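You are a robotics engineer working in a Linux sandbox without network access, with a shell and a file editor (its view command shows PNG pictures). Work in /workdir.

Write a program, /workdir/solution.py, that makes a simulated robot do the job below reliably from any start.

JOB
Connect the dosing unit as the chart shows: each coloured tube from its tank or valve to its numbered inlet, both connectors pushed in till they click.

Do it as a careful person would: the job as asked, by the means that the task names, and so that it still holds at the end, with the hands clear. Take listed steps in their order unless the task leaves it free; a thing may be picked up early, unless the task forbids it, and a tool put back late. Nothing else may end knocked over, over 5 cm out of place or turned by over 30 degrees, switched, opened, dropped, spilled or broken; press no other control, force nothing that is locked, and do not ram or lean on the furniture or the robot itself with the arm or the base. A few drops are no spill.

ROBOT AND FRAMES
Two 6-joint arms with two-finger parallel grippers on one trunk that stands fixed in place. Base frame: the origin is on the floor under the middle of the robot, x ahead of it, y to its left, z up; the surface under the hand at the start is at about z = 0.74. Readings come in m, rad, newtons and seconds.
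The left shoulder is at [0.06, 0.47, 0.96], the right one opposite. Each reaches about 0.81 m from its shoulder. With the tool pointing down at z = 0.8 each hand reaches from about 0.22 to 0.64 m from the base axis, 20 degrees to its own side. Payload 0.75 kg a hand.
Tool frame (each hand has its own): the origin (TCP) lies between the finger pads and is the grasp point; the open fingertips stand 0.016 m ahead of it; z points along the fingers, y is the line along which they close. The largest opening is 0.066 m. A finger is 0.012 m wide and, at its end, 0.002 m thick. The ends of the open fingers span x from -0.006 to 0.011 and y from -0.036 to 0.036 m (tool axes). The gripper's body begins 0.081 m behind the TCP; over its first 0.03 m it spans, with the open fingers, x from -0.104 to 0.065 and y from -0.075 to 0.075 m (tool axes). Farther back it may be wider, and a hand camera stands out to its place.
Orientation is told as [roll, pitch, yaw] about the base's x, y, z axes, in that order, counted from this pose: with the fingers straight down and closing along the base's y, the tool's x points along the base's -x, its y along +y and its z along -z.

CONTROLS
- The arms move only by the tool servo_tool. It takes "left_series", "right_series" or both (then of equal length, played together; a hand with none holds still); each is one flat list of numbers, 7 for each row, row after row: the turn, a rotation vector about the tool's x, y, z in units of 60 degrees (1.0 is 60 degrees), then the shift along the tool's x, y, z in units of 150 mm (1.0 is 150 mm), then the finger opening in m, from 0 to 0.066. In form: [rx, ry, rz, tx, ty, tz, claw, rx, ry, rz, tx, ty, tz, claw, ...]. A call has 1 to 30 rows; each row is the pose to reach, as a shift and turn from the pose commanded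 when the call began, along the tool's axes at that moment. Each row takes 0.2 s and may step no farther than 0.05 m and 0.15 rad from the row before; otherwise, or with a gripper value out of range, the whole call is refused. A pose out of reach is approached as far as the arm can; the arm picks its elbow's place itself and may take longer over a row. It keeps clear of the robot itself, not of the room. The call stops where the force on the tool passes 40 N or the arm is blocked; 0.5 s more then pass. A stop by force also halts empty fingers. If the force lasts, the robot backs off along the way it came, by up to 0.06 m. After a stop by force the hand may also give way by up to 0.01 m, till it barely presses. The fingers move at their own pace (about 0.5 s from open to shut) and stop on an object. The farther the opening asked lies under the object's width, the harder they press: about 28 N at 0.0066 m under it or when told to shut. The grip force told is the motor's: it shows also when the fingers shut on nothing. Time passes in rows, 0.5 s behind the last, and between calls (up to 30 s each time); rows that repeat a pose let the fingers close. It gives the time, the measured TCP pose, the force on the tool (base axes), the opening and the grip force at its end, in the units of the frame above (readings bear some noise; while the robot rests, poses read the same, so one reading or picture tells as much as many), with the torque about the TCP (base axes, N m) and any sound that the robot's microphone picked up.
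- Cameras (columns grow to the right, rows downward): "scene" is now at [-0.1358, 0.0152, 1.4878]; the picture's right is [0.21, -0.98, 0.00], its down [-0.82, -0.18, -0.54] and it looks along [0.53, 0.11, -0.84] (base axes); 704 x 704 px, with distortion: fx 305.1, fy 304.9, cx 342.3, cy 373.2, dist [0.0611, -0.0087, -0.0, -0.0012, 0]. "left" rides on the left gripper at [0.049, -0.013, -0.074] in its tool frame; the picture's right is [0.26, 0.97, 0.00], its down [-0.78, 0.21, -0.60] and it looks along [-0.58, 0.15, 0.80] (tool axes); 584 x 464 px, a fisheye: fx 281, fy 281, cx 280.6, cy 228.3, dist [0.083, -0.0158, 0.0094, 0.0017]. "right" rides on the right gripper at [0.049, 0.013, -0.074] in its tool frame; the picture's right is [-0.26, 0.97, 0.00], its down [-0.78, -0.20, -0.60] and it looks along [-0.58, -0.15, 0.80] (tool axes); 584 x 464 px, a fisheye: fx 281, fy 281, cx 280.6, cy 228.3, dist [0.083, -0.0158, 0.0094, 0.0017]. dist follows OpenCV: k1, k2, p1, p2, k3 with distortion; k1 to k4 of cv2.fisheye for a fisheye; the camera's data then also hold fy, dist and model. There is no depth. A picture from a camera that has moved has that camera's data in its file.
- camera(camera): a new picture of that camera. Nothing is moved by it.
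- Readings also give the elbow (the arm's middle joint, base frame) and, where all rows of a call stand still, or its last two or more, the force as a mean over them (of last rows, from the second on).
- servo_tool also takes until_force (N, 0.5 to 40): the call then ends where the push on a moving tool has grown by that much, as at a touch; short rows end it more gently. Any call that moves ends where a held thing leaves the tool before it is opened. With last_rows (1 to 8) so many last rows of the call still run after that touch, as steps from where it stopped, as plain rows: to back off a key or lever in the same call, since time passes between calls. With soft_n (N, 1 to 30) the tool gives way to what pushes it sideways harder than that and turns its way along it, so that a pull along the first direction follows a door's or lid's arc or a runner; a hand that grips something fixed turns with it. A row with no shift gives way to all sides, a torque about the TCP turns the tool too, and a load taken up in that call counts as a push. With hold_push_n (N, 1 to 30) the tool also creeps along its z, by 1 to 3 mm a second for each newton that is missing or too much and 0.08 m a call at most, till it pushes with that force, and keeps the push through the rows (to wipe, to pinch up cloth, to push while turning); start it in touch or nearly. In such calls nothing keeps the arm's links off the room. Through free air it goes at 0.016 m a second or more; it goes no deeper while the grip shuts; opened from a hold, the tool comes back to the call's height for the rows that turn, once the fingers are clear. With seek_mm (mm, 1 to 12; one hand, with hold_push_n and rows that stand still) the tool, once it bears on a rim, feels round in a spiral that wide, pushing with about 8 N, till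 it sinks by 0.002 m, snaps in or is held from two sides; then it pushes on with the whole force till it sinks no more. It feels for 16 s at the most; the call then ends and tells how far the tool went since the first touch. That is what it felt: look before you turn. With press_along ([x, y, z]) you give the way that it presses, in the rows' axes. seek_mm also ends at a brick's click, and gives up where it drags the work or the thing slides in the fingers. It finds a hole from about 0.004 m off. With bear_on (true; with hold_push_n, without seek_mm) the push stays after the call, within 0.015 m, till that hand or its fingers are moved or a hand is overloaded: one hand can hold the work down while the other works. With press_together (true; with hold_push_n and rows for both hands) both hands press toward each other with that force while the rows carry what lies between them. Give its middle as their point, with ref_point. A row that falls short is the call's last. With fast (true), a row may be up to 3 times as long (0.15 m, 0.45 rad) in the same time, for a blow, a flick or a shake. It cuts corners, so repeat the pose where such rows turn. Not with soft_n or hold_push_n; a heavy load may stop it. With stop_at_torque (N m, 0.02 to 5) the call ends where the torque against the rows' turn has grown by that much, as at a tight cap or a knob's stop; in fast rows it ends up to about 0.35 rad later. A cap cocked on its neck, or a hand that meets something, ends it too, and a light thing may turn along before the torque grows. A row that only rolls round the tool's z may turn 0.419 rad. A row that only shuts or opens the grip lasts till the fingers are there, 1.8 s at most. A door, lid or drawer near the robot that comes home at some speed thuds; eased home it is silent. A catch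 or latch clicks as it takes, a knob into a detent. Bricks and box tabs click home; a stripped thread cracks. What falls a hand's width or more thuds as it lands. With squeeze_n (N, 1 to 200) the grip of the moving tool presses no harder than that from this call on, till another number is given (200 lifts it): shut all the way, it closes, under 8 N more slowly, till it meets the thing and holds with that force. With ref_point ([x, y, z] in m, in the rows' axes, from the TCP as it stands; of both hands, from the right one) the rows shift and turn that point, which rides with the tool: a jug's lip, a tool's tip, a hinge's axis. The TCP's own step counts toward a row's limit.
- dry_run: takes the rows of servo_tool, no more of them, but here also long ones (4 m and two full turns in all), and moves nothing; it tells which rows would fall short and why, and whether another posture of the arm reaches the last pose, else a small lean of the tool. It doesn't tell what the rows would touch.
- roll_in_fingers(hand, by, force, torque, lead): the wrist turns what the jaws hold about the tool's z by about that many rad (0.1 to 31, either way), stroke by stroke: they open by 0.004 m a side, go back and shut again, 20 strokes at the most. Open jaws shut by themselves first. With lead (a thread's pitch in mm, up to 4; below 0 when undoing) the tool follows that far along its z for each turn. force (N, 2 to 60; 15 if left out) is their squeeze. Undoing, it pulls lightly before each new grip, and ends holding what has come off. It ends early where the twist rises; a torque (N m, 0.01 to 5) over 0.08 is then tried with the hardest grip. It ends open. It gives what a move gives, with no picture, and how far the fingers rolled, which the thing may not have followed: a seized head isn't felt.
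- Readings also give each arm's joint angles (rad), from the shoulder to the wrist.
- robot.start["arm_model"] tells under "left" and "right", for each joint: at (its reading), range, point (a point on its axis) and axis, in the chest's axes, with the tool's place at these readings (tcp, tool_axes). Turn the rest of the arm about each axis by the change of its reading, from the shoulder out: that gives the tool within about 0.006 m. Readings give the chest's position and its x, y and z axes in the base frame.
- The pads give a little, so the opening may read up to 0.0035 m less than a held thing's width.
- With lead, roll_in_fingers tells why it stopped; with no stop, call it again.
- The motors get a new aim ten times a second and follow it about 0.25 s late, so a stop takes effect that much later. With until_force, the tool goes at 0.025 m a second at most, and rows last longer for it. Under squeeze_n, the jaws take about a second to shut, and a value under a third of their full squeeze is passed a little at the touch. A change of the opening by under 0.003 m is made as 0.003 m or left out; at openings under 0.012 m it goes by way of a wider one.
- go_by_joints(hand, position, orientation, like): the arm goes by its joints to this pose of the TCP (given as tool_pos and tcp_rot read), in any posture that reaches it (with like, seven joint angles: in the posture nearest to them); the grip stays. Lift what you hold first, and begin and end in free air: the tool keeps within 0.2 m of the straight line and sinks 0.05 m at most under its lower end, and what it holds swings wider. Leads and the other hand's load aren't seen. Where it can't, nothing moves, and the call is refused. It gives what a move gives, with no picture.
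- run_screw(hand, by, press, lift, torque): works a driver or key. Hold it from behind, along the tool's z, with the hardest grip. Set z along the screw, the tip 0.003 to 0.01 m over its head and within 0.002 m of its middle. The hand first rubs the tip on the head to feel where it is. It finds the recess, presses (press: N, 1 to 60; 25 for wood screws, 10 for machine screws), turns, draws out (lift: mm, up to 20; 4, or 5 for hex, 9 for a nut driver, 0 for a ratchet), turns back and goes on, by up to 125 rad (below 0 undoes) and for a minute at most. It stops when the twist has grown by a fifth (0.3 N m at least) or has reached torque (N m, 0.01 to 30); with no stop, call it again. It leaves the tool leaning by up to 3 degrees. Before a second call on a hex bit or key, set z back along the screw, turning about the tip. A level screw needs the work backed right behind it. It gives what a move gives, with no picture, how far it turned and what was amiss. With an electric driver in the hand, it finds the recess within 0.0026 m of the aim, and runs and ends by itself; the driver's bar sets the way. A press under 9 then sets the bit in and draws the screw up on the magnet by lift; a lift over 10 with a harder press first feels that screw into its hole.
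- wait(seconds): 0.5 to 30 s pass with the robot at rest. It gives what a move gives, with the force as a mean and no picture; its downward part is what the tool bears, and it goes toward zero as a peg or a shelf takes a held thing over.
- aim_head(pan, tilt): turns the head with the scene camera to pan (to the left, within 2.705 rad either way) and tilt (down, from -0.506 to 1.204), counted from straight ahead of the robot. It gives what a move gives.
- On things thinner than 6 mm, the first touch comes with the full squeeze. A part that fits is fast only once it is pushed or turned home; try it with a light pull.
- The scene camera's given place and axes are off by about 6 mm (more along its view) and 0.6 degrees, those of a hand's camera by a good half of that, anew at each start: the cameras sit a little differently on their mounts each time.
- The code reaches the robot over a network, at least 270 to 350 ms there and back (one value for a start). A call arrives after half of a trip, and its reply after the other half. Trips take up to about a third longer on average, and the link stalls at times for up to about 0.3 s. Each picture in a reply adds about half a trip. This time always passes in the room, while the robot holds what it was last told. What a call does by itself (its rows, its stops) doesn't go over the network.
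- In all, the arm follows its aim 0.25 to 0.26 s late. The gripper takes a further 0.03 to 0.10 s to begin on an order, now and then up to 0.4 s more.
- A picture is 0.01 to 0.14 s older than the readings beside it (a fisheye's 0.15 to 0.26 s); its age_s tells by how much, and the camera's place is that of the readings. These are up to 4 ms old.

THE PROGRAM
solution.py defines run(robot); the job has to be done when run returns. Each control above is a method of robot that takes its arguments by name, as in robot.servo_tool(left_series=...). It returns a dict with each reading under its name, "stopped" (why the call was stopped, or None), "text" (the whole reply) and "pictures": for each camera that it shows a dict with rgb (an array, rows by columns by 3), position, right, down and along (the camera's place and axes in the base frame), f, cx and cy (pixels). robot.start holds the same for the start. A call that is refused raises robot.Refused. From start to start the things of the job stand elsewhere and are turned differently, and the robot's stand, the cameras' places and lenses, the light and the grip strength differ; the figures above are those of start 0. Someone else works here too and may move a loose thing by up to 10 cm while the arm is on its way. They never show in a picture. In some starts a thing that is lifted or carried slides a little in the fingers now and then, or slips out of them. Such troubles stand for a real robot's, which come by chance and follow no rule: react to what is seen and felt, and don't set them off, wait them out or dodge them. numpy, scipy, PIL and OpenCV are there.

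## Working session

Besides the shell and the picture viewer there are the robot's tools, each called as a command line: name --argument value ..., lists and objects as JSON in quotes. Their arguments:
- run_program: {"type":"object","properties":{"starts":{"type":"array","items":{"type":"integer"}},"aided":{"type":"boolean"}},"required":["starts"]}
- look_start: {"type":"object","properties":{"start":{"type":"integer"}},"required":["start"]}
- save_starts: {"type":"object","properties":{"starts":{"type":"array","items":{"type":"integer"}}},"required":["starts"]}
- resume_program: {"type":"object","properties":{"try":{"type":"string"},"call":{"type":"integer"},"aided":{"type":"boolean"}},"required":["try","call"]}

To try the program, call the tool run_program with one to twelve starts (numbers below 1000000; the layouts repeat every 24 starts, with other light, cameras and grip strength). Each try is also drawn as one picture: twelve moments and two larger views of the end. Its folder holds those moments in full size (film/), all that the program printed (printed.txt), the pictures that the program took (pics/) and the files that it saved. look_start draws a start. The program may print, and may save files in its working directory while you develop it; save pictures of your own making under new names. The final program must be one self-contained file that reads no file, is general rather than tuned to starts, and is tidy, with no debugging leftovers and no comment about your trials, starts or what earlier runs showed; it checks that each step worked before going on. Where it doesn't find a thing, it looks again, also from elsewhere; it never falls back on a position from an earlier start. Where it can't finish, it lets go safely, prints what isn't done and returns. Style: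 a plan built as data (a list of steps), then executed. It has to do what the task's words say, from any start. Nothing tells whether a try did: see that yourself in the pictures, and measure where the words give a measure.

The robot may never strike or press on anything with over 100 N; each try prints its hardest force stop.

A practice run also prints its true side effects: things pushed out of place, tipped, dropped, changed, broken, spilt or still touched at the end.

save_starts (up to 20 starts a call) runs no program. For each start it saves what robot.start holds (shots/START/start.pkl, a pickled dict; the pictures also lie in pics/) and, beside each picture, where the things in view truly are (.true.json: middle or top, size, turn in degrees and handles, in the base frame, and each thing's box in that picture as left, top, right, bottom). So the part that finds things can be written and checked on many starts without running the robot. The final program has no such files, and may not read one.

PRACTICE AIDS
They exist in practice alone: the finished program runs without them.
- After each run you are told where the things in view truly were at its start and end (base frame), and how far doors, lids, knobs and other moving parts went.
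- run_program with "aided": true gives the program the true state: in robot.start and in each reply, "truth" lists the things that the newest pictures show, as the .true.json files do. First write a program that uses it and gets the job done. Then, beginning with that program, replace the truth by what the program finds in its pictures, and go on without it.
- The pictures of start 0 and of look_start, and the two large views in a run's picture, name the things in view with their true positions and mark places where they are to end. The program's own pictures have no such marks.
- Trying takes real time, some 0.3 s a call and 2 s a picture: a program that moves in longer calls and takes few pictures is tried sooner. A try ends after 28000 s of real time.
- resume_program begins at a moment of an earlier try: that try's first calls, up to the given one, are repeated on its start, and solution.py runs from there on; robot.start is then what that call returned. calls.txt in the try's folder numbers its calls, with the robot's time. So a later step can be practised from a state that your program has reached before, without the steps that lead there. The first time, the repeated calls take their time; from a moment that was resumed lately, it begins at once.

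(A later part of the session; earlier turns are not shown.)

```bash
cd /workdir && cat src/p2_vision.py
```

```text
# ---------------------------------------------------------------- pictures

def sample(image, pixels):
    flat = pixels.reshape(-1, 2).astype(np.float32)
    grid = np.resize(flat, (len(flat) // 512 + 1, 512, 2))
    values = cv2.remap(image, grid, None, cv2.INTER_LINEAR, borderMode=cv2.BORDER_REPLICATE)
    return values.reshape(grid.size // 2, -1)[:len(flat)].reshape(pixels.shape[:-1] + image.shape[2:])


def white_of(rgb):
    """The colour in which this camera shows white things."""
    pixels = rgb.reshape(-1, 3)
    top = pixels.max(1)
    pale = (top >= np.median(top)) & (pixels.min(1) > 0.7 * top)
    unclipped = pale & (top < 250)
    chosen = unclipped if unclipped.sum() > 2000 else pale
    return np.median(pixels[chosen], axis=0) if chosen.any() else np.full(3, 200, np.float32)


class View:
    """A picture with its lens and its pose."""

    def __init__(self, picture, white=None):
        self.rgb = np.asarray(picture["rgb"], np.float32)
        self.white = white_of(self.rgb) if white is None else white
        axes = np.array([picture["right"], picture["down"], picture["along"]], float).T
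        self.told = Pose(np.array(picture["position"], float), Rotation.from_matrix(axes).as_matrix())
        self.pose = self.told
        self.focal = np.array([picture["f"], picture.get("fy", picture["f"])])
        self.middle = np.array([picture["cx"], picture["cy"]])
        self.lens = picture["dist"]
        self.fisheye = picture.get("model") == "fisheye"

    def through_lens(self, points):
        k, flat = self.lens, points[..., :2]
        if self.fisheye:
            radius = np.linalg.norm(flat, axis=-1, keepdims=True) + 1e-12
            angle = np.arctan2(radius, points[..., 2:])
            flat = flat / radius * angle * np.polyval([k[3], k[2], k[1], k[0], 1], angle ** 2)
        else:
            flat = flat / np.maximum(points[..., 2:], 1e-3)
            square = np.minimum((flat ** 2).sum(-1, keepdims=True), 4.0)
            skew = np.array([k[3], k[2]])
            flat = flat * (np.polyval([k[4], k[1], k[0], 1], square) + 2 * (flat @ skew)[..., None]) + skew * square
        return flat * self.focal + self.middle

    def project(self, points):
        return self.through_lens(self.pose.inward(points))

    def shows(self, pixels, border=2):
        inside = (pixels >= border) & (pixels <= np.array(self.rgb.shape[1::-1]) - 1 - border)
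        return inside.all(-1)

    def shade_at(self, colour, points):
        pixels = self.project(points)
        return sample(self.shades[colour], pixels) * self.shows(pixels)

    @cached_property
    def shades(self):
        """For every tube colour, and for white, how surely each pixel has it."""
        balanced = cv2.GaussianBlur(self.rgb, (0, 0), 0.6) / self.white
        hue, saturation, value = cv2.split(cv2.cvtColor(balanced.astype(np.float32), cv2.COLOR_RGB2HSV))
        shades = {colour: ramp(hue, low - 3, low + 3) * ramp(hue, high + 3, high - 3)
                  * ramp(saturation, 0.6 * full, full) * ramp(value, 0.12, 0.22)
                  for colour, (low, high, full) in COLOURS.items()}
        shades["any"] = sum(shades.values())
        shades["white"] = ramp(saturation, 0.33, 0.17) * ramp(value, 0.35, 0.55) * (1 - shades["any"])
        return shades

    @cached_property
    def ground(self):
        """The picture without its thin things."""
        return cv2.medianBlur(self.rgb.astype(np.uint8), 9).astype(np.float32)

    @cached_property
    def tints(self):
        return self.off_colour(cv2.GaussianBlur(self.rgb, (0, 0), 0.6), self.ground)

    def off_colour(self, colours, ground):
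        """The part of these colours that no lighter or darker ground explains."""
        colours, ground = colours / self.white, unit(ground / self.white)
        return colours - ground * (colours * ground).sum(-1, keepdims=True)

    def edges(self, pixels, normals, reach, fitness):
        """Where the best edge crosses each normal, to a fraction of a pixel, and whether there is one."""
        steps = np.arange(-reach - 2, reach + 2.01, 0.5)
        line = pixels[:, None] + normals[:, None] * steps[:, None]
        colours = sample(self.rgb, line)
        sharpness = np.linalg.norm(ndimage.gaussian_filter1d(colours, 1.5, axis=1, order=1), axis=-1)
        strength = (sharpness[:, 4:-4] * fitness(line[:, :-8], line[:, 8:])
                    / (1 + 0.5 * (steps[4:-4] / reach) ** 2))
        best = strength.argmax(1) + 4
        window = colours[np.arange(len(pixels))[:, None], best[:, None] + np.arange(-4, 5)]
        contrast = window[:, 0] - window[:, -1]
        inner = ((window - window[:, -1:]) * contrast[:, None]).sum((1, 2)) / ((contrast ** 2).sum(1) + 1e-6)
        found = pixels + normals * (steps[best] - 2.25 + 0.5 * inner)[:, None]
        return found, (strength.max(1) > 2.5) & (np.linalg.norm(contrast, axis=1) > 25) & self.shows(found, 4)


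# ---------------------------------------------------------------- the unit's marks

def find_mark(view, mark, margin):
    """The pixel of a mark's centroid if it shows whole within the margin (mm), else None."""
    if abs(np.cross(Y, mark.up) @ unit(mark.point - view.pose.pos)) < 0.3:
        return None
    spread = np.array(mark.spread)
    centre, *beside = view.project(mark.point + np.array([0 * Y, Y, mark.up]) * MM)
    grain = 1 / np.linalg.norm(beside - centre, axis=1)
    half = 1.9 * spread + margin + 1.5 * grain
    grid = np.stack(np.meshgrid(*[np.arange(-h, h, 0.5) for h in half]), -1)
    plane = np.array([Y, mark.up]) * MM
    pixels = view.project(mark.point + grid @ plane)
    if not view.shows(pixels).all():
        return None
    patch = sample(view.rgb, pixels)
    grey = patch.max(-1)
    near = (np.abs(grid) < margin + spread).all(-1)
    paper, ink = np.percentile(grey[near], 85), grey[near].min()
    if ink > 0.72 * paper or paper < 30:
        return None
    blobs, _ = ndimage.label(grey < 0.6 * paper + 0.4 * ink)
    sizes = np.bincount(blobs.ravel())
    sizes[np.r_[0, blobs[0], blobs[-1], blobs[:, 0], blobs[:, -1]]] = 0
    if sizes.max() < 25 * spread.prod():
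        return None
    blob = ndimage.binary_dilation(blobs == sizes.argmax(), iterations=3)
    ring = patch[ndimage.binary_dilation(blob, iterations=2) & ~blob]
    paper = np.median(ring, axis=0)
    if np.percentile(np.abs(ring - paper).max(1), 92) > 0.3 * paper.max() or paper.max() <= ink:
        return None
    weight = ramp(grey, paper.max(), 0.2 * paper.max() + 0.8 * ink)[blob]
    centroid = np.average(grid[blob], axis=0, weights=weight)
    seen = np.sqrt(np.average((grid[blob] - centroid) ** 2, axis=0, weights=weight))
    if (seen < 0.88 * spread).any() or (seen > np.hypot(1.12 * spread, 1.1 * grain)).any():
        return None
    return view.project(mark.point + centroid @ plane)


def find_marks(view, margin, marks=MARKS):
    found = [(mark, find_mark(view, mark, margin)) for mark in marks]
    return [(mark, pixel) for mark, pixel in found if pixel is not None]


def mark_misses(view, camera, found):
    """How far marks lie from where a camera at this pose should see them, in sigmas."""
    local = camera.inward(np.array([mark.point for mark, _ in found]))
    slack = np.array([0.2 if mark.port else 0.4 for mark, _ in found]) * MM
    sigma = np.hypot(0.15, slack * view.focal[0] / np.linalg.norm(local, axis=1))
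    return ((view.through_lens(local) - [pixel for _, pixel in found]) / sigma[:, None]).ravel()


def marks_beside(eye, connector):
    """The marks that this connector leaves in full view."""
    along = np.linspace(TAIL, TIP, 20)
    spine = connector.outward(X * along[:, None]) - eye
    clearance = np.linalg.norm(np.cross(unit(MARK_POINTS - eye)[:, None], spine), axis=-1) - np.interp(along, *PROFILE.T)
    return [mark for mark, gap in zip(MARKS, clearance.min(1)) if gap > 1.8 * max(mark.spread) * MM]


def recognise_unit(view, places, turns, spread):
    """Tries camera poses in the unit's frame. Sets the one at which most marks fit, and gives them."""
    scale = view.focal[0] / np.linalg.norm(places.mean(0)) * MM
    grey = cv2.GaussianBlur(view.rgb.max(-1), (0, 0), 0.7)
    width = int(9 * scale) * 2 + 3
    paper = cv2.morphologyEx(grey, cv2.MORPH_CLOSE, np.ones((width, width), np.uint8))
    dark = cv2.GaussianBlur(ramp((paper - grey) / (paper + 30), 0.12, 0.35), (0, 0), 2.5 * scale)
    dark -= cv2.GaussianBlur(dark, (0, 0), 7 * scale)
    scores = sample(dark, view.through_lens((MARK_POINTS - places[:, None]) @ turns)).sum(1)
    anchors = view.through_lens((MARK_POINTS[[3, 7]] - places[:, None]) @ turns)
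    best = ([], view.pose)
    for _ in range(6):
        top = scores.argmax()
        scores[np.abs(anchors - anchors[top]).max((1, 2)) < 8 * scale] = -np.inf
        guess = view.pose = Pose(places[top], turns[top])
        for margin in (9, 6, 4):
            found = find_marks(view, margin)
            if len(found) < 4:
                break
            step, _ = estimate(lambda s: mark_misses(view, guess.nudged(s), found),
                               np.zeros(6), np.diag(np.repeat(spread, 3) ** 2))
            view.pose = guess.nudged(step)
        else:
            fits = np.abs(mark_misses(view, view.pose, found)).reshape(-1, 2).max(1) < 4
            best = max(best, (list(itertools.compress(found, fits)), view.pose), key=lambda b: len(b[0]))
    found, view.pose = best
    sure = len(found) >= 7 and any(mark.port and not mark.port.startswith("inlet") for mark, _ in found)
    return found if sure else []


def locate_unit(view):
    """Searches the table for the unit. Gives the base's pose in the unit's frame, or None."""
    x, y, yaw = np.meshgrid(np.arange(0.42, 0.62, 0.004), np.arange(-0.22, 0.22, 0.004), np.radians(np.arange(-9, 9.1, 1.5)))
    origins = np.stack([x.ravel(), y.ravel(), np.full(x.size, TABLE_IN_BASE - TABLE)], 1)
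    back = turn(-Z * yaw.reshape(-1, 1))
    places = np.einsum("nij,nj->ni", back, view.told.pos - origins)
    return view.pose @ view.told.inverse() if recognise_unit(view, places, back @ view.told.rot, (0.008, 0.012)) else None


# ---------------------------------------------------------------- connectors and tubes

def likeness(view, colour, centres, axes):
    """How well a connector at each of these poses explains the picture; about 1 for a real one."""
    across = unit(np.cross(axes, centres - view.pose.pos))

    def shade(name, along, aside):
        spots = np.array(list(itertools.product(along, aside))) * MM
        points = centres[:, None] + axes[:, None] * spots[:, :1] + across[:, None] * spots[:, 1:]
        return view.shade_at(name, points).mean(1)

    barrel = ((-15, -9, -3, 3, 9), (-5.5, 0, 5.5))
    stripe = np.minimum(shade(colour, (-42, -52), (-5.5,)), shade(colour, (-42, -52), (5.5,)))
    return (0.45 * shade(colour, *barrel) + 0.2 * shade("any", *barrel)
            + 0.1 * shade(colour, (-24, -31), (0,)) + 0.25 * shade("white", (22, 26), (-1.5, 1.5))
            - 0.4 * shade(colour, (-14, -3, 8), (-13, 13)) - 0.15 * shade(colour, (-31,), (-9, 9))
            - 0.2 * shade(colour, (24,), (-5, 0, 5)) - 0.4 * stripe)


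def table_grid(step):
    x, y = np.meshgrid(np.arange(-0.33, -0.012, step), np.arange(-0.42, 0.48, step), indexing="ij")
    return np.stack([x, y, np.full_like(x, LYING)], -1)


def spot_connectors(view, colour, least=0.6):
    """Rough poses of the connectors of one colour that lie on the table, the clearest first."""
    grid = table_grid(2.5 * MM)
    thick = ndimage.uniform_filter(view.shade_at(colour, grid), (4, 4))
    seeds = grid[thick > 0.6]
    if not len(seeds):
        return []
    headings = np.radians(np.arange(0, 360, 12))
    centres = np.repeat(seeds, len(headings), axis=0)
    axes = np.tile(turn(Z * headings[:, None])[..., 0], (len(seeds), 1))
    scores = likeness(view, colour, centres, axes)
    spotted = []
    while scores.max() > least and len(spotted) < 4:
        top = scores.argmax()
        alike = ((np.linalg.norm(centres - centres[top], axis=1) < 8 * MM) & (axes @ axes[top] > 0.85))
        weight = np.maximum(scores[alike] - scores[top] + 0.08, 0)
        pose = pointing(np.average(centres[alike], axis=0, weights=weight), unit(weight @ axes[alike]))
        spotted.append((scores[top], pose))
        scores[(np.abs(pose.inward(centres)) < np.array([28, 12, 12]) * MM).all(1)] = 0
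    return spotted


def hull_of(connector):
    """Points on the top and the sides of a connector."""
    along = np.linspace(TAIL, TIP, 20)[:, None]
    return connector.outward(X * along + np.array([-Y, Z, Y])[:, None] * np.interp(along, *PROFILE.T)).reshape(-1, 3)


def leg_of(port, bend=0.0, twist=0.0):
    """The part of a plugged tube that hangs in the air; it curves sideways by the bend and the twist."""
    length = np.arange(0.0, 0.15, 0.003)
    share = length / 0.15
    heading = share * (bend + twist * share)
    behind = np.cumsum(np.cos(heading)) * 0.003 + SHOULDER - TAIL
    sag = (TABLE + TUBE_RADIUS) * share ** 2 * (3 - 2 * share)
    return PORTS[port] + np.stack([-behind, np.cumsum(np.sin(heading)) * 0.003, sag], 1)


def trace_leg(view, port):
    legs = np.array([leg_of(port, bend, twist) for bend in np.arange(-2, 2.01, 0.1) for twist in np.arange(-1, 1.01, 0.25)])
    barrel = sample(view.rgb, view.project(seated(port).outward(X * np.array([[-10], [-5], [0]]) * MM))).mean(0)
    pixels = view.project(legs)
    tint = unit(view.off_colour(barrel, sample(view.ground, pixels)))
    return legs[(sample(view.tints, pixels) * tint).sum(-1).clip(-0.02, 0.1).sum(1).argmax()]


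def lying_tubes(view):
    """Points of the table on which something thin and coloured shows."""
    grid = table_grid(2 * MM) + Z * (TUBE_RADIUS - BARREL_RADIUS)
    tint = np.linalg.norm(sample(view.tints, view.project(grid)), axis=-1)
    pieces, _ = ndimage.label(tint > 0.055)
    return grid[(pieces > 0) & (np.bincount(pieces.ravel())[pieces] > 20) & (tint > 0.75 * ndimage.maximum_filter(tint, 5))]


def outline(eye):
    """A connector's silhouette from an eye in its own frame: points, normals, and which are spigot."""
    reach = np.linalg.norm(eye[1:])
    away = np.array([0, -eye[1], -eye[2]]) / reach
    aside = np.cross(X, away)
    rows = []
    for (s0, r0), (s1, r1) in zip(PROFILE, PROFILE[1:]):
        slope = (r1 - r0) / (s1 - s0)
        for s in np.arange(s0 + 0.8 * MM, s1, 1.5 * MM):
            radius = r0 + slope * (s - s0)
            cosine = (slope * (s - eye[0]) - radius) / reach
            if abs(cosine) < 1:
                rows += [(s, radius, sign * np.arccos(cosine), slope, 0) for sign in (-1, 1)]
    for s, radius in PROFILE:
        rows += [(s, radius, angle, 0, 1) for angle in np.arange(0, 2 * np.pi, 1.1 * MM / radius)]
    s, radius, angle, slope, rim = np.array(rows).T[..., None]
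    radial = np.cos(angle) * away + np.sin(angle) * aside
    points = s * X + radius * radial
    rays = unit(points - eye)
    normals = unit(np.cross(np.where(rim, np.cross(X, radial), X + slope * radial), rays))
    normals *= np.sign((normals * radial).sum(1, keepdims=True))
    spigot = s[:, 0] > SHOULDER
    probes = (points + normals * 0.05 * MM)[:, None] + rays[:, None] * np.arange(-50, 50, 0.5)[:, None] * MM
    solid = np.interp(probes[..., 0], *PROFILE.T, left=0, right=0) > np.linalg.norm(probes[..., 1:], axis=-1)
    solid &= spigot[:, None] | (probes[..., 0] < SHOULDER)
    tube = (probes[..., 0] < TAIL) & (np.linalg.norm(probes[..., 1:], axis=-1) < TUBE_RADIUS + MM)
    free = ~(solid | tube).any(1)
    return points[free], normals[free], spigot[free]


def fit_connector(view, colour, guess, spread, hand, opening):
    """Fits a connector's silhouette to the picture. Gives its pose and the share of it that fits.

    The spread tells how far off the guess may be: along its x, y, z, then about its y and z.
    """
    def posed(state):
        return guess.nudged(np.r_[state[:3], 0, state[3:5]])

    state, covariance = np.zeros(6), np.diag(np.r_[spread, 0.3] ** 2)
    for reach in (12, 7, 4, 3, 2):
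        pose = posed(state)
        points, normals, spigot = outline(pose.inward(view.pose.pos))
        placed = pose.outward(points)
        sight = view.pose.pos + (placed - view.pose.pos)[:, None] * np.linspace(0.3, 1, 60)[:, None]
        pixels = view.project(placed)
        clear = view.shows(pixels, 4) & (finger_depths(hand.inward(sight), opening)[0] < -0.7 * MM).all(1)
        points, pixels, spigot = points[clear], pixels[clear], spigot[clear]
        across = unit(view.project(pose.outward(points + normals[clear] * 0.1 * MM)) - pixels)
        if len(points) < 20:
            return pose, 0.0

        def fitness(inner, outer):
            inner, outer = (np.where(spigot[:, None], sample(view.shades["white"], side),
                                     sample(view.shades[colour], side)) for side in (inner, outer))
            return inner * (1 - 0.85 * outer)

        edges, seen = view.edges(pixels, across, reach, fitness)
        if seen.sum() < 15:
            return pose, 0.0

        def misses(s):
            off = ((view.project(posed(s).outward(points)) - edges) * across).sum(1) + s[5]
            return off[seen] / 0.5

        state, _ = estimate(misses, np.zeros(6), covariance, state, rounds=2)
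    fits = np.abs(misses(state)) < 2
    return posed(state), (fits & ~spigot[seen]).sum() / max((~spigot).sum(), 40)


def finger_outline(opening):
    """Points on the fingers' edges, and points a little farther round each finger."""
    points, ahead = [], []
    for side in (-1, 1):
        for start, end in (FINGER_EDGES + Y * opening / 2) * (1, side, 1):
            count = int(np.clip(np.linalg.norm(end - start) / (3 * MM), 4, 14))
            on_edge = start + (end - start) * np.linspace(0.12, 0.88, count)[:, None]
            points.append(on_edge)
            ahead.append(on_edge + unit(end - start) * side * 0.1 * MM)
    return np.vstack(points), np.vstack(ahead)
```

```bash
cd /workdir && cat src/p3_arm.py
```

```text
# ---------------------------------------------------------------- arms

JOINTS = [0, 1, 3, 4, 5, 6]
STIFFNESS = np.array([58.0, 270.0, 270.0, 70.0, 130.0, 30.0])       # N m / rad
FRICTION = np.array([2.5, 12.0, 10.0, 4.5, 4.5, 3.0]) * 0.001       # rad by which a joint trails
WAIST_LEAD = 0.122                                                  # beyond this the arm counts as blocked
PLAY = np.radians([0.08, 0.06, 0.08, 0.15, 0.2, 0.15])              # of the links against the motors

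# What is learnt about an arm: joint offsets, their play, the camera's mount, the unit's place.
OFFSETS, SWAY, MOUNT, PLACE = slice(0, 6), slice(6, 12), slice(12, 18), slice(18, 22)
DOUBT = np.r_[np.radians([1.5, 0.7, 0.8, 2.5, 2.0, 3.0]), PLAY,
              [4.5 * MM] * 3, [np.radians(0.4)] * 3, 12 * MM, 12 * MM, 3 * MM, np.radians(0.8)]


class Kinematics:
    def __init__(self, model, chest, chest_axes):
        self.zero = np.array(model["at"])[JOINTS]
        self.limits = np.array(model["range"])[JOINTS].T
        self.points = np.array(model["point"])[JOINTS] @ chest_axes + chest
        self.axes = unit(np.array(model["axis"])[JOINTS] @ chest_axes)
        self.tool = Pose(np.array(model["tcp"]) @ chest_axes + chest,
                         Rotation.from_matrix((np.array(model["tool_axes"]) @ chest_axes).T).as_matrix())

    def chain(self, q):
        """The tool's pose and the Jacobian at these joint angles."""
        link, axes, points = Pose(np.zeros(3), np.eye(3)), [], []
        for swing, point, axis in zip(turn(self.axes * (q - self.zero)[:, None]), self.points, self.axes):
            axes.append(link.rot @ axis)
            points.append(link.outward(point))
            link = link @ Pose(point - swing @ point, swing)
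        tool, axes = link @ self.tool, np.array(axes)
        return tool, np.vstack([np.cross(axes, tool.pos - np.array(points)).T, axes.T])

    def forward(self, q):
        return self.chain(q)[0]

    def inverse(self, goal, q):
        """Joint angles near q for this pose, or None."""
        for _ in range(30):
            tool, jacobian = self.chain(q)
            miss = np.r_[goal.pos - tool.pos, rotvec(goal.rot @ tool.rot.T)]
            if np.abs(miss).max() < 2e-5:
                return q
            step = np.linalg.solve(jacobian.T @ jacobian + 1e-5 * np.eye(6), jacobian.T @ miss)
            q = q + step * min(1.0, 0.35 / np.abs(step).max())
        return None


class Arm:
    """One arm with its camera. It learns from every picture where its hand truly is."""

    def __init__(self, robot, side):
        start = robot.start
        self.robot, self.side, self.sign = robot, side, 1 if side == "left" else -1
        self.model = Kinematics(start["arm_model"][side], np.array(start["chest position"]),
                                np.array(start["chest axes"]))
        self.read(start)
        self.commanded = self.model.forward(self.q)
        self.opening = WIDE
        self.trail = np.array([FRICTION, -FRICTION])
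        self.told_mount = self.commanded.inverse() @ View(start["pictures"][side]).told
        self.state, self.covariance = np.zeros(len(DOUBT)), np.diag(DOUBT ** 2)
        self.last_seen_at = self.q
        self.white = None
        self.base = Pose(np.zeros(3), np.eye(3))
        self.parking = Pose(np.array([0.3, 0.4 * self.sign, 0.97]), attitude(0, 5))
        self.parked_q = self.model.inverse(self.parking, self.q)

    # -- where the hand is

    def read(self, reply):
        rot = Rotation.from_euler("xyz", reply[f"{self.side}_tcp_rot"]).as_matrix() @ FINGERS_DOWN
        q = np.array(reply[f"{self.side}_joint angles"])[JOINTS]
        exact = self.model.inverse(Pose(np.array(reply[f"{self.side}_tool_pos"]), rot), q)
        self.q = q if exact is None else exact
        self.width = reply[f"{self.side}_gripper_width"]
        self.heard = str(reply.get("heard", ""))

    def base_at(self, state):
        return Pose(state[PLACE][:3], turn(Z * state[PLACE][3])) @ self.base

    def hand_at(self, state):
        return self.base_at(state) @ self.model.forward(self.q + state[OFFSETS] + state[SWAY])

    def mount_at(self, state):
        return self.told_mount.nudged(state[MOUNT])

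    def camera_at(self, state):
        return self.hand_at(state) @ self.mount_at(state)

    @property
    def hand(self):
        return self.hand_at(self.state)

    def joints_for(self, hand, near=None):
        """The joint readings at which the hand truly has this pose, or None."""
        offset = self.state[OFFSETS] + self.state[SWAY]
        q = self.model.inverse(self.base_at(self.state).inverse() @ hand, (self.q if near is None else near) + offset)
        return None if q is None else q - offset

    def strain(self, hand):
        """What speaks against a pose: joints near their limits, a stretched wrist, the body in the way."""
        body = hand.outward(HAND_BODY)
        if (body[:, 2] < np.where(body[:, 0] > -8 * MM, UNIT_TOP, TABLE + 25 * MM)).any():
            return np.inf
        q = self.joints_for(hand, self.parked_q)
        if q is None:
            return np.inf
        room = np.minimum(q - self.model.limits[0], self.model.limits[1] - q).min()
        if room < 0.05 or q[4] < 0.15:
            return np.inf
        return 2 * ramp(room, 0.25, 0.05) + 2 * ramp(q[4], 0.45, 0.15)

    # -- moving

    def send(self, poses, opening=None):
        """Commands a series of poses as the motors read them."""
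        self.opening = self.opening if opening is None else opening
        for first in range(0, len(poses), 30):
            rows = [self.commanded.inverse() @ pose for pose in poses[first:first + 30]]
            series = [float(number) for row in rows
                      for number in (*(rotvec(row.rot) / np.radians(60)), *(row.pos / 0.15), self.opening)]
            reply = self.robot.servo_tool(**{f"{self.side}_series": series})
            self.read(reply)
            self.commanded = self.model.forward(self.q) if reply["stopped"] else poses[first:first + 30][-1]
            if reply["stopped"]:
                raise Setback(f"the {self.side} arm was stopped")
        return reply

    def command(self, goals, stride, opening=None):
        poses, last = [], self.commanded
        for goal in goals:
            distance, angle = last.apart(goal)
            count = int(max(distance / stride, angle / min(0.13, 6 * stride))) + 1
            poses += [last.towards(goal, (i + 1) / count) for i in range(count)]
            last = goal
        return self.send(poses, opening)

    def trailing(self, motion):
        """By how much each joint's command has to lead for a motion in these directions."""
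        share = ramp(motion, -0.002, 0.002)
        return self.trail[0] * share + self.trail[1] * (1 - share)

    def travel(self, *hands, opening=None, stride=0.035):
        """Takes the hand through these poses."""
        goals, q = [], self.q
        for hand in hands:
            before, q = q, self.joints_for(hand, q)
            if q is None:
                raise Setback(f"the {self.side} arm cannot reach there")
            goals.append(self.model.forward(q + self.trailing(q - before)))
        return self.command(goals + goals[-1:], stride, opening)

    def creep(self, hand):
        """A short, slow move, from which the joints' trailing is learnt. Gives the distance left."""
        before = self.q
        self.travel(hand, stride=5 * MM)
        lead = self.model.inverse(self.commanded, self.q)
        if lead is not None:
            lead, moved = lead - self.q, self.q - before
            for way, sign in enumerate((1, -1)):
                error = lead - self.trail[way]
                error *= (sign * moved > 0.003) | ((sign * error > 0) & (np.abs(moved) <= 0.003))
                self.trail[way] += 0.7 * error
                self.trail[1 - way] += 0.35 * error
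        return np.linalg.norm(self.hand.outward(PAD) - hand.outward(PAD))

    def lead_for(self, hand, point, force):
        """The joint angles for this pose, and the lead beyond them that presses at a point with a force."""
        q, ahead = self.joints_for(hand), self.joints_for(hand.shifted(X * 0.02))
        if q is None or ahead is None:
            raise Setback(f"the {self.side} arm cannot reach there")
        jacobian = self.model.chain(q + self.state[OFFSETS])[1]
        to_base = self.base_at(self.state).rot.T
        wrench = np.r_[to_base @ force, to_base @ np.cross(point - hand.pos, force)]
        return q, jacobian.T @ wrench / STIFFNESS + self.trailing(ahead - q)

    def grip(self, opening):
        self.send([self.commanded] * 2, opening)

    def relax(self):
        """Stays where it is and stops pressing."""
        self.command([self.model.forward(self.q + self.trail.mean(0))], 0.03)

    def park(self):
        here = self.model.forward(self.q)
        lifted = here.shifted(Z * max(0.0, TABLE_IN_BASE + 0.14 - here.pos[2]))
        if here.apart(self.parking)[0] > 0.04:
            self.command([lifted, self.parking], 0.04)

    # -- looking

    def picture(self):
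        view = View(self.robot.camera(camera=self.side)["pictures"][self.side], self.white)
        self.white = view.white
        exact = self.model.inverse(view.told @ self.told_mount.inverse(), self.q)
        self.q = self.q if exact is None else exact
        kept = np.exp(-np.abs(self.q - self.last_seen_at).max() / 0.4 - 0.05)
        fade = np.ones(len(DOUBT))
        fade[SWAY] = kept
        self.state, self.covariance = self.state * fade, self.covariance * np.outer(fade, fade)
        self.covariance[SWAY, SWAY] += np.diag(PLAY ** 2) * (1 - kept ** 2)
        self.last_seen_at = self.q
        view.pose = self.camera_at(self.state)
        return view

    def learn(self, view, found):
        if found:
            self.state, self.covariance = estimate(lambda s: mark_misses(view, self.camera_at(s), found),
                                                   self.state, self.covariance, rounds=5)
        view.pose, view.found = self.camera_at(self.state), found

    def look(self, marks=MARKS, margin=5):
        view = self.picture()
        self.learn(view, find_marks(view, margin, marks))
        return view

    def recognise(self):
        """Looks for the unit without trusting the arm's readings. Gives the view if it is found."""
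        view = self.picture()
        swings = turn(np.radians(list(itertools.product(np.arange(-10, 10.1, 1.0), repeat=3))))
        found = recognise_unit(view, np.tile(view.pose.pos, (len(swings), 1)), swings @ view.pose.rot, (0.015, 0.05))
        self.learn(view, found)
        return view if found else None

    def learn_mount(self, views):
        """Measures where the camera sits from the open fingers, dark in all of the views."""
        view = views[0]
        view.rgb = np.max([other.rgb for other in views], axis=0)
        grey = view.rgb.max(-1)
        points, ahead = finger_outline(WIDE)

        def seen_from(mount):
            view.pose = mount
            along = unit(view.project(ahead) - view.project(points))
            return view.project(points), np.stack([along[:, 1], -along[:, 0]], 1)

        mount = self.mount_at(self.state)
        normals = seen_from(mount)[1]
        shifts = np.array(list(itertools.product(np.arange(-10, 10.1), repeat=3))) * MM
        pixels = view.project(points - shifts[:, None])
        contrast = (sample(grey, pixels + 2.5 * normals) - sample(grey, pixels - 2.5 * normals)).clip(-50, 50)
        mount, state = mount.shifted(shifts[contrast.sum(1).argmax()]), None
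        for reach in (6, 3, 2):
            pixels, normals = seen_from(mount)
            edges, seen = view.edges(pixels, normals, reach, lambda a, b: sample(grey, b) > sample(grey, a))
            if seen.mean() < 0.5:
                raise Setback(f"the {self.side} camera does not show its fingers")

            def misses(s):
                return ((view.through_lens(self.mount_at(s).inward(points)) - edges) * normals).sum(1)[seen] / 0.8

            state, covariance = estimate(misses, self.state, self.covariance, state)
            mount = self.mount_at(state)
        self.state, self.covariance = state, covariance
```

```bash
cd /workdir && cat src/p4_job.py
```

```text
# ---------------------------------------------------------------- choosing

PITCHES = (12, 18, 24, 30)
GRASP_LEANS = (0, -10, 10, -20, 20)
PLUG_LEANS = (0, 10, 20, 30)
HOVER = 60 * MM            # how far above a connector the fingers wait
LANE = 34 * MM             # how far before a port a connector's tip comes down
CRUISE = 40 * MM           # the height at which connectors are carried
LAY_DOWN = [pointing((x, y, LYING), X) for x in (-0.08, -0.12, -0.17) for y in np.arange(-0.3, 0.34, 0.021)]


@dataclass
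class Move:
    """One carry of a connector: into its port, or to a better place on the table."""
    cost: float
    arm: Arm
    colour: str
    connector: Pose
    pitch: float
    grasp_lean: float
    port: str
    lean: float
    lay_down: Pose = None
    held: Pose = None          # the connector in the tool's frame
    clicked: bool = False

    def hand_for(self, connector):
        return leaned(connector, self.lean) @ self.held.inverse()

    @property
    def tip(self):
        """The held connector's tip, from the mouth of its port."""
        return (self.arm.hand @ self.held).outward(X * TIP) - PORTS[self.port]


def clutter(hand, points):
    """What it costs that the fingers close round these points, land on them or press them aside."""
    if not len(points):
        return 0.0
    points = hand.inward(points)
    caught = finger_depths(points, NARROW + 4 * MM)[1].max()
    pressed = finger_depths(points, NARROW)[0].max()
    return 3 * ramp(caught, -4 * MM, 1 * MM) + 0.8 * ramp(pressed, -4 * MM, 4 * MM)


class Table:
    """What lies where, and what is best done next."""

    def __init__(self, arms, view, plugged, setbacks):
        self.arms, self.plugged, self.setbacks = arms, plugged, setbacks
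        self.open = {colour: [port for port in ports if port not in plugged] for colour, ports in CHART.items()}
        self.lying = lying_tubes(view)
        self.hanging = [points for port in plugged for points in (trace_leg(view, port), hull_of(seated(port)))]
        self.loose = {colour: [] for colour in CHART}
        self.add(view)

    def add(self, view, least=0.6):
        for colour, known in self.loose.items():
            if len(known) < len(self.open[colour]):
                spotted = [(score - 0.2 * self.tries_at(pose), pose) for score, pose in spot_connectors(view, colour, least)
                           if all(pose.apart(other)[0] > 0.035 for other in known)]
                spotted.sort(key=lambda item: -item[0])
                known += [pose for score, pose in spotted if score > least - 0.25][:len(self.open[colour]) - len(known)]

    def tries_at(self, connector):
        return sum(move.held is None and move.connector.apart(connector)[0] < 15 * MM for move in self.setbacks)

    def others(self, connector):
        return [pose for poses in self.loose.values() for pose in poses if pose is not connector]

    def obstacles(self, connector):
        """Points on all tubes and connectors but this one."""
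        apart = (np.abs(connector.inward(self.lying)[:, :2]) > (45 * MM, 13 * MM)).any(1)
        return np.vstack([self.lying[apart], *self.hanging, *map(hull_of, self.others(connector))])

    def urgency(self, colour, connector, port):
        """Low for a connector that lies free and whose tube will not hang over others."""
        cost = (0.5 * clutter(gripping(connector, 22, 0), self.obstacles(connector))
                + sum(clutter(gripping(pose, 22, 0), leg_of(port)) for pose in self.others(connector))
                + sum(move.port == port for move in self.setbacks) + self.tries_at(connector))
        for mate, other in itertools.product(self.loose[colour], self.open[colour]):
            if mate is not connector and other != port:
                crossed = (connector.pos - mate.pos)[1] * (PORTS[port] - PORTS[other])[1] < 0
                cost += 4 * crossed + 4 * abs(connector.pos[1] - PORTS[port][1])
        return cost

    def grasp(self, arm, connector, pitch, obstacles):
        """The cost and the lean of the best way to take a connector with this arm and pitch."""
        best = (np.inf, 0)
        for lean in GRASP_LEANS:
            hand = gripping(connector, pitch, lean)
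            cost = (lean / 18) ** 2 + clutter(hand, obstacles)
            if cost < best[0]:
                best = min(best, (cost + max(arm.strain(hand), arm.strain(withdrawn(hand, HOVER))), lean))
        return best

    def plug(self, arm, port, pitch):
        """The cost and the lean of the best way to push a connector home with this arm and pitch."""
        lever = abs(arm.base.outward(arm.model.points[0])[1] - PORTS[port][1])
        best = (np.inf, 0)
        for lean in PLUG_LEANS:
            cost = (lean / 25) ** 2 + 3 * ramp(lever, 0.42, 0.58) + 0.3 * abs(pitch - 22) / 10
            if cost < best[0]:
                hands = [gripping(seated(port, depth), pitch, -arm.sign * lean) for depth in (HOME_DEPTH, -LANE)]
                best = min(best, (cost + max(map(arm.strain, hands)), -arm.sign * lean))
        return best

    def best_move(self, colour, connector, port):
        obstacles = self.obstacles(connector)
        ways = list(itertools.product(self.arms, PITCHES))

        def tried(arm, pitch):
            return sum(0.4 + 0.6 * (move.pitch == pitch) for move in self.setbacks if (move.port, move.arm) == (port, arm))

        grasps = {way: self.grasp(way[0], connector, way[1], obstacles) for way in ways}
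        plugs = {way: self.plug(way[0], port, way[1]) for way in ways}
        best = min((Move(grasps[arm, pitch][0] + plugs[arm, pitch][0] + tried(arm, pitch), arm, colour, connector,
                         pitch, grasps[arm, pitch][1], port, plugs[arm, pitch][1]) for arm, pitch in ways),
                   key=lambda move: move.cost)
        least = min(cost for cost, _ in grasps.values()) + min(cost for cost, _ in plugs.values())
        detours = [(1.5 + 4 * spot.apart(connector)[0] + clutter(gripping(spot, 22, 0), obstacles), spot) for spot in LAY_DOWN]
        for detour, spot in sorted(detours, key=lambda item: item[0]):
            if detour + least >= best.cost:
                break
            onward = {way: self.grasp(way[0], spot, way[1], obstacles) for way in ways}
            rest = min(onward[way][0] + plugs[way][0] + tried(*way) for way in ways)
            for way in ways:
                cost = detour + grasps[way][0] + 0.5 * onward[way][0] + rest
                if cost < best.cost:
                    best = Move(cost, way[0], colour, connector, way[1], grasps[way][1], port, onward[way][1], spot)
        return best

    def next_move(self):
        tasks = [(colour, connector, port) for colour in CHART for connector in self.loose[colour] for port in self.open[colour]
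                 if sum(move.port == port for move in self.setbacks) < 8]
        moves = (self.best_move(*task) for task in sorted(tasks, key=lambda task: self.urgency(*task)))
        return next((move for move in moves if move.cost < np.inf), None)


# ---------------------------------------------------------------- steps with one connector

def sight(move, view):
    """Measures the connector that is about to be taken."""
    arm = move.arm
    spread = (4 * MM, 4 * MM, 2 * MM, 0.08, 0.12)
    pose, quality = fit_connector(view, move.colour, move.connector, spread, arm.hand, arm.width)
    dbg("sight", move, pose, quality, view)  #DBG
    if quality < 0.5:
        raise Setback(f"the {move.colour} connector is not where it was seen")
    move.connector = pointing(pose.pos, pose.rot[:, 0])
    return gripping(move.connector, move.pitch, move.grasp_lean)


def approach(move):
    arm = move.arm
    hand = gripping(move.connector, move.pitch, move.grasp_lean)
    arm.travel(withdrawn(hand, HOVER + 0.04), withdrawn(hand, HOVER), opening=NARROW)
    view = arm.look()
    near = [pose for _, pose in spot_connectors(view, move.colour, 0.45)
            if pose.apart(move.connector)[0] < 0.025 and pose.apart(move.connector)[1] < 0.7]
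    move.connector = near[0] if near else move.connector
    hand = sight(move, view)
    for height in (40 * MM, 15 * MM):
        arm.creep(withdrawn(hand, height))
        hand = sight(move, arm.look())


def grasp(move):
    arm = move.arm
    hand = gripping(move.connector, move.pitch, move.grasp_lean)
    for _ in range(3):
        arm.creep(hand)
        hand = sight(move, arm.look())
        miss = arm.hand.inward(hand.outward(PAD)) - PAD
        dbg_print("   grasp miss", miss * 1e3)  #DBG
        if (np.abs(miss) < np.array([3, 2.5, 1.8]) * MM).all():
            break
    lying = arm.hand.inverse() @ move.connector
    arm.grip(0.0)
    move.held = in_fingers(lying.pos, lying.rot[:, 0])
    check_grip(move)


def check_grip(move):
    if not 13 * MM < move.arm.width < 18.5 * MM:
        raise Setback(f"the fingers do not hold the {move.colour} barrel")


def watch_held(move):
    """Measures how the connector sits in the fingers, and where the hand is."""
    arm = move.arm
    check_grip(move)
    view = arm.picture()
    spread = (1.5 * MM, 0.7 * MM, 1.2 * MM, 0.04, 0.025)
    fits = []
    for slide, tilt in itertools.product((0, -6, 6, -12, 12), (0, -0.2, 0.2)):
        guess = arm.hand @ move.held.nudged(np.array([slide * MM, 0, 0, 0, tilt, 0]))
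        fits.append(fit_connector(view, move.colour, guess, spread, arm.hand, arm.width))
        if fits[0][1] > 0.5:
            break
    pose, quality = max(fits, key=lambda fit: fit[1])
    if quality < 0.35:
        raise Setback(f"the {move.colour} connector does not show in the fingers")
    move.held = arm.hand.inverse() @ pose
    arm.learn(view, find_marks(view, 4, marks_beside(view.pose.pos, pose)))
    dbg("held", move, arm.hand @ move.held, quality, view)  #DBG


def carry(move):
    arm = move.arm
    lifted = withdrawn(arm.hand, HOVER)
    goal = move.hand_for(move.lay_down or seated(move.port, -LANE))
    above = withdrawn(goal, (CRUISE - goal.outward(PAD)[2]) / -goal.rot[2, 2])
    arm.travel(lifted, lifted.shifted(Z * max(0.0, CRUISE - lifted.outward(PAD)[2])), above, stride=0.025)
    check_grip(move)


def align(move):
    arm = move.arm
    for gap in (LANE, 25 * MM, 17 * MM, 9 * MM):
        arm.creep(move.hand_for(seated(move.port, -gap)))
        watch_held(move)
        dbg_print("   tip", move.tip * 1e3)  #DBG
    for gap in (4, 1, 1, 7, 3, 1, 1):
        arm.creep(move.hand_for(seated(move.port, -gap * MM)))
        dbg_print("   tip", move.tip * 1e3)  #DBG
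        if gap == 1 and np.linalg.norm(move.tip[1:]) < 0.8 * MM:
            break
    dbg_look(move)  #DBG


def push(move):
    """Pushes ever harder along the port's axis, with the side forces that keep the spigot on it."""
    arm, force = move.arm, np.array([2.0, 0.0, 0.0])
    for step in range(30):
        tip = move.tip
        goal = seated(move.port, tip[0] + MM)
        force[1:] = np.clip(force[1:] - np.clip(1.2 * tip[1:] / MM, -2, 2), -6, 6)
        q, lead = arm.lead_for(move.hand_for(goal), goal.outward(X * SHOULDER), force)
        lead[0] = np.clip(lead[0], -WAIST_LEAD, WAIST_LEAD)
        arm.command([arm.model.forward(q + lead)], 0.03)
        dbg_print("   push", force, "tip", move.tip * 1e3, "lead", (q + lead - arm.q) * 1e3, arm.heard, arm.width)  #DBG
        move.clicked = "snap" in arm.heard or "click" in arm.heard
        if move.clicked or force[0] > 25 or (force[0] > 9 and move.tip[0] < 3 * MM):
            break
        if np.linalg.norm(move.tip[1:]) < 1.2 * MM or step % 2:
            force[0] += 1.5
    arm.relax()


def insert(move):
    for _ in range(3):
        push(move)
        if move.clicked:
            return
        dbg_look(move)  #DBG
        move.arm.travel(move.hand_for(seated(move.port, -LANE - 8 * MM)), stride=8 * MM)
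        align(move)
    raise Setback(f"the {move.colour} connector does not click into {move.port}")


def lay_down(move):
    move.arm.travel(withdrawn(move.hand_for(move.lay_down), 15 * MM), stride=0.02)
    move.arm.creep(move.hand_for(move.lay_down.shifted(Z * 1.5 * MM)))


def let_go(move):
    move.arm.grip(NARROW)
    move.arm.travel(withdrawn(move.arm.hand, 45 * MM), stride=0.015)


def depth_in(port, view, arm):
    """How deep a connector is seen to be in this port, or None."""
    spread = (4 * MM, 0.4 * MM, 0.4 * MM, 0.015, 0.015)
    pose, quality = fit_connector(view, TUBE_OF[port], seated(port), spread, arm.hand, arm.width)
    dbg("seat", Move(0, arm, TUBE_OF[port], pose, 0, 0, port, 0), pose, quality, view)  #DBG
    return pose.outward(X * TIP)[0] if quality > 0.4 else None


def confirm(move):
    depth = depth_in(move.port, move.arm.look(), move.arm)
    if depth is not None and depth < HOME_DEPTH - 4 * MM:
        raise Setback(f"the {move.colour} connector did not stay in {move.port}")


PLUG_IN = [approach, grasp, carry, align, insert, let_go, confirm]
HAND_OVER = [approach, grasp, carry, lay_down, let_go]


# ---------------------------------------------------------------- the whole job

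HEAD_AIMS = [(0.0, 0.85), (0.0, 0.7), (0.2, 1.0), (-0.2, 1.0)]
# From where a left hand learns its errors: place in the base frame, then heading, pitch and lean.
LOOKOUTS = [((0.42, 0.10, 0.89), (0, 35, 0)), ((0.42, 0.10, 0.88), (30, 35, 0)), ((0.43, 0.06, 0.86), (0, 35, -20)),
            ((0.44, 0.20, 0.87), (0, 25, 0)), ((0.39, 0.18, 0.92), (-15, 25, 0))]


class Job:
    def __init__(self, robot):
        self.robot = robot
        self.arms = [Arm(robot, side) for side in ("left", "right")]
        self.base = None
        self.plugged = set()
        self.setbacks = []

    def scene(self):
        for arm in self.arms:
            arm.park()
        view = View(self.robot.camera(camera="scene")["pictures"]["scene"])
        view.pose = view.told if self.base is None else self.base @ view.told
        return view

    def find_unit(self):
        for pan, tilt in HEAD_AIMS:
            self.robot.aim_head(pan=pan, tilt=tilt)
            self.base = locate_unit(self.scene())
            if self.base is not None:
                break
        else:
            raise Setback("the dosing unit is not to be seen")
        level = pointing(np.zeros(3), unit(self.base.rot[:, 0] * (1, 1, 0)))
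        origin = self.base.inverse().pos * (1, 1, 0) + Z * (TABLE_IN_BASE - TABLE)
        for arm in self.arms:
            arm.base = level.shifted(-level.rot @ origin)

    def calibrate(self, arm):
        views = []
        for place, (heading, pitch, lean) in LOOKOUTS:
            pose = Pose(np.array(place) * (1, arm.sign, 1), attitude(heading * arm.sign, pitch, lean * arm.sign))
            arm.command([pose] * 2, 0.04, WIDE)
            view = arm.look(margin=7) if views else arm.recognise()
            views += [view] if view else []
            dbg_print(arm.side, view and len(view.found))  #DBG
        if not views:
            raise Setback(f"the {arm.side} camera does not find the dosing unit")
        arm.learn_mount(views)
        dbg_print(arm.side, "mount", (arm.mount_at(arm.state).pos - arm.told_mount.pos) * 1e3, np.degrees(arm.state[OFFSETS]))  #DBG
        arm.park()

    def recover(self, move):
        """Lets go of whatever is held just above the table, and draws the hand back."""
        arm = move.arm
        arm.relax()
        if move.held is not None and arm.opening == 0 and arm.width > 4 * MM:
            connector = arm.hand @ move.held
            if connector.pos[2] > LYING + 8 * MM:
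                back = arm.hand.shifted(X * min(0.0, -0.08 - connector.pos[0]))
                arm.travel(back, back.shifted(Z * (LYING + 4 * MM - connector.pos[2])), stride=0.012)
        let_go(move)

    def connect_all(self):
        for _ in range(50):
            if len(self.plugged) == len(PORTS):
                return
            table = Table(self.arms, self.scene(), self.plugged, self.setbacks)
            move = table.next_move()
            dbg_table(table, move)  #DBG
            if move is None:
                return
            try:
                for step in HAND_OVER if move.lay_down else PLUG_IN:
                    step(move)
                if not move.lay_down:
                    self.plugged.add(move.port)
            except Setback as setback:
                print(f"{setback}; trying again")
                self.setbacks.append(move)
                self.recover(move)


def run(robot):
    job = Job(robot)
    dbg_job(job)  #DBG
    plan = [(job.find_unit,), *[(job.calibrate, arm) for arm in job.arms], (job.connect_all,), (job.scene,)]
    try:
        for action, *arguments in plan:
            action(*arguments)
    except Setback as setback:
        print(f"Stopped: {setback}.")
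    for port in PORTS:
        if port not in job.plugged:
            print(f"Not done: the {TUBE_OF[port]} tube is not plugged into {port}.")
```

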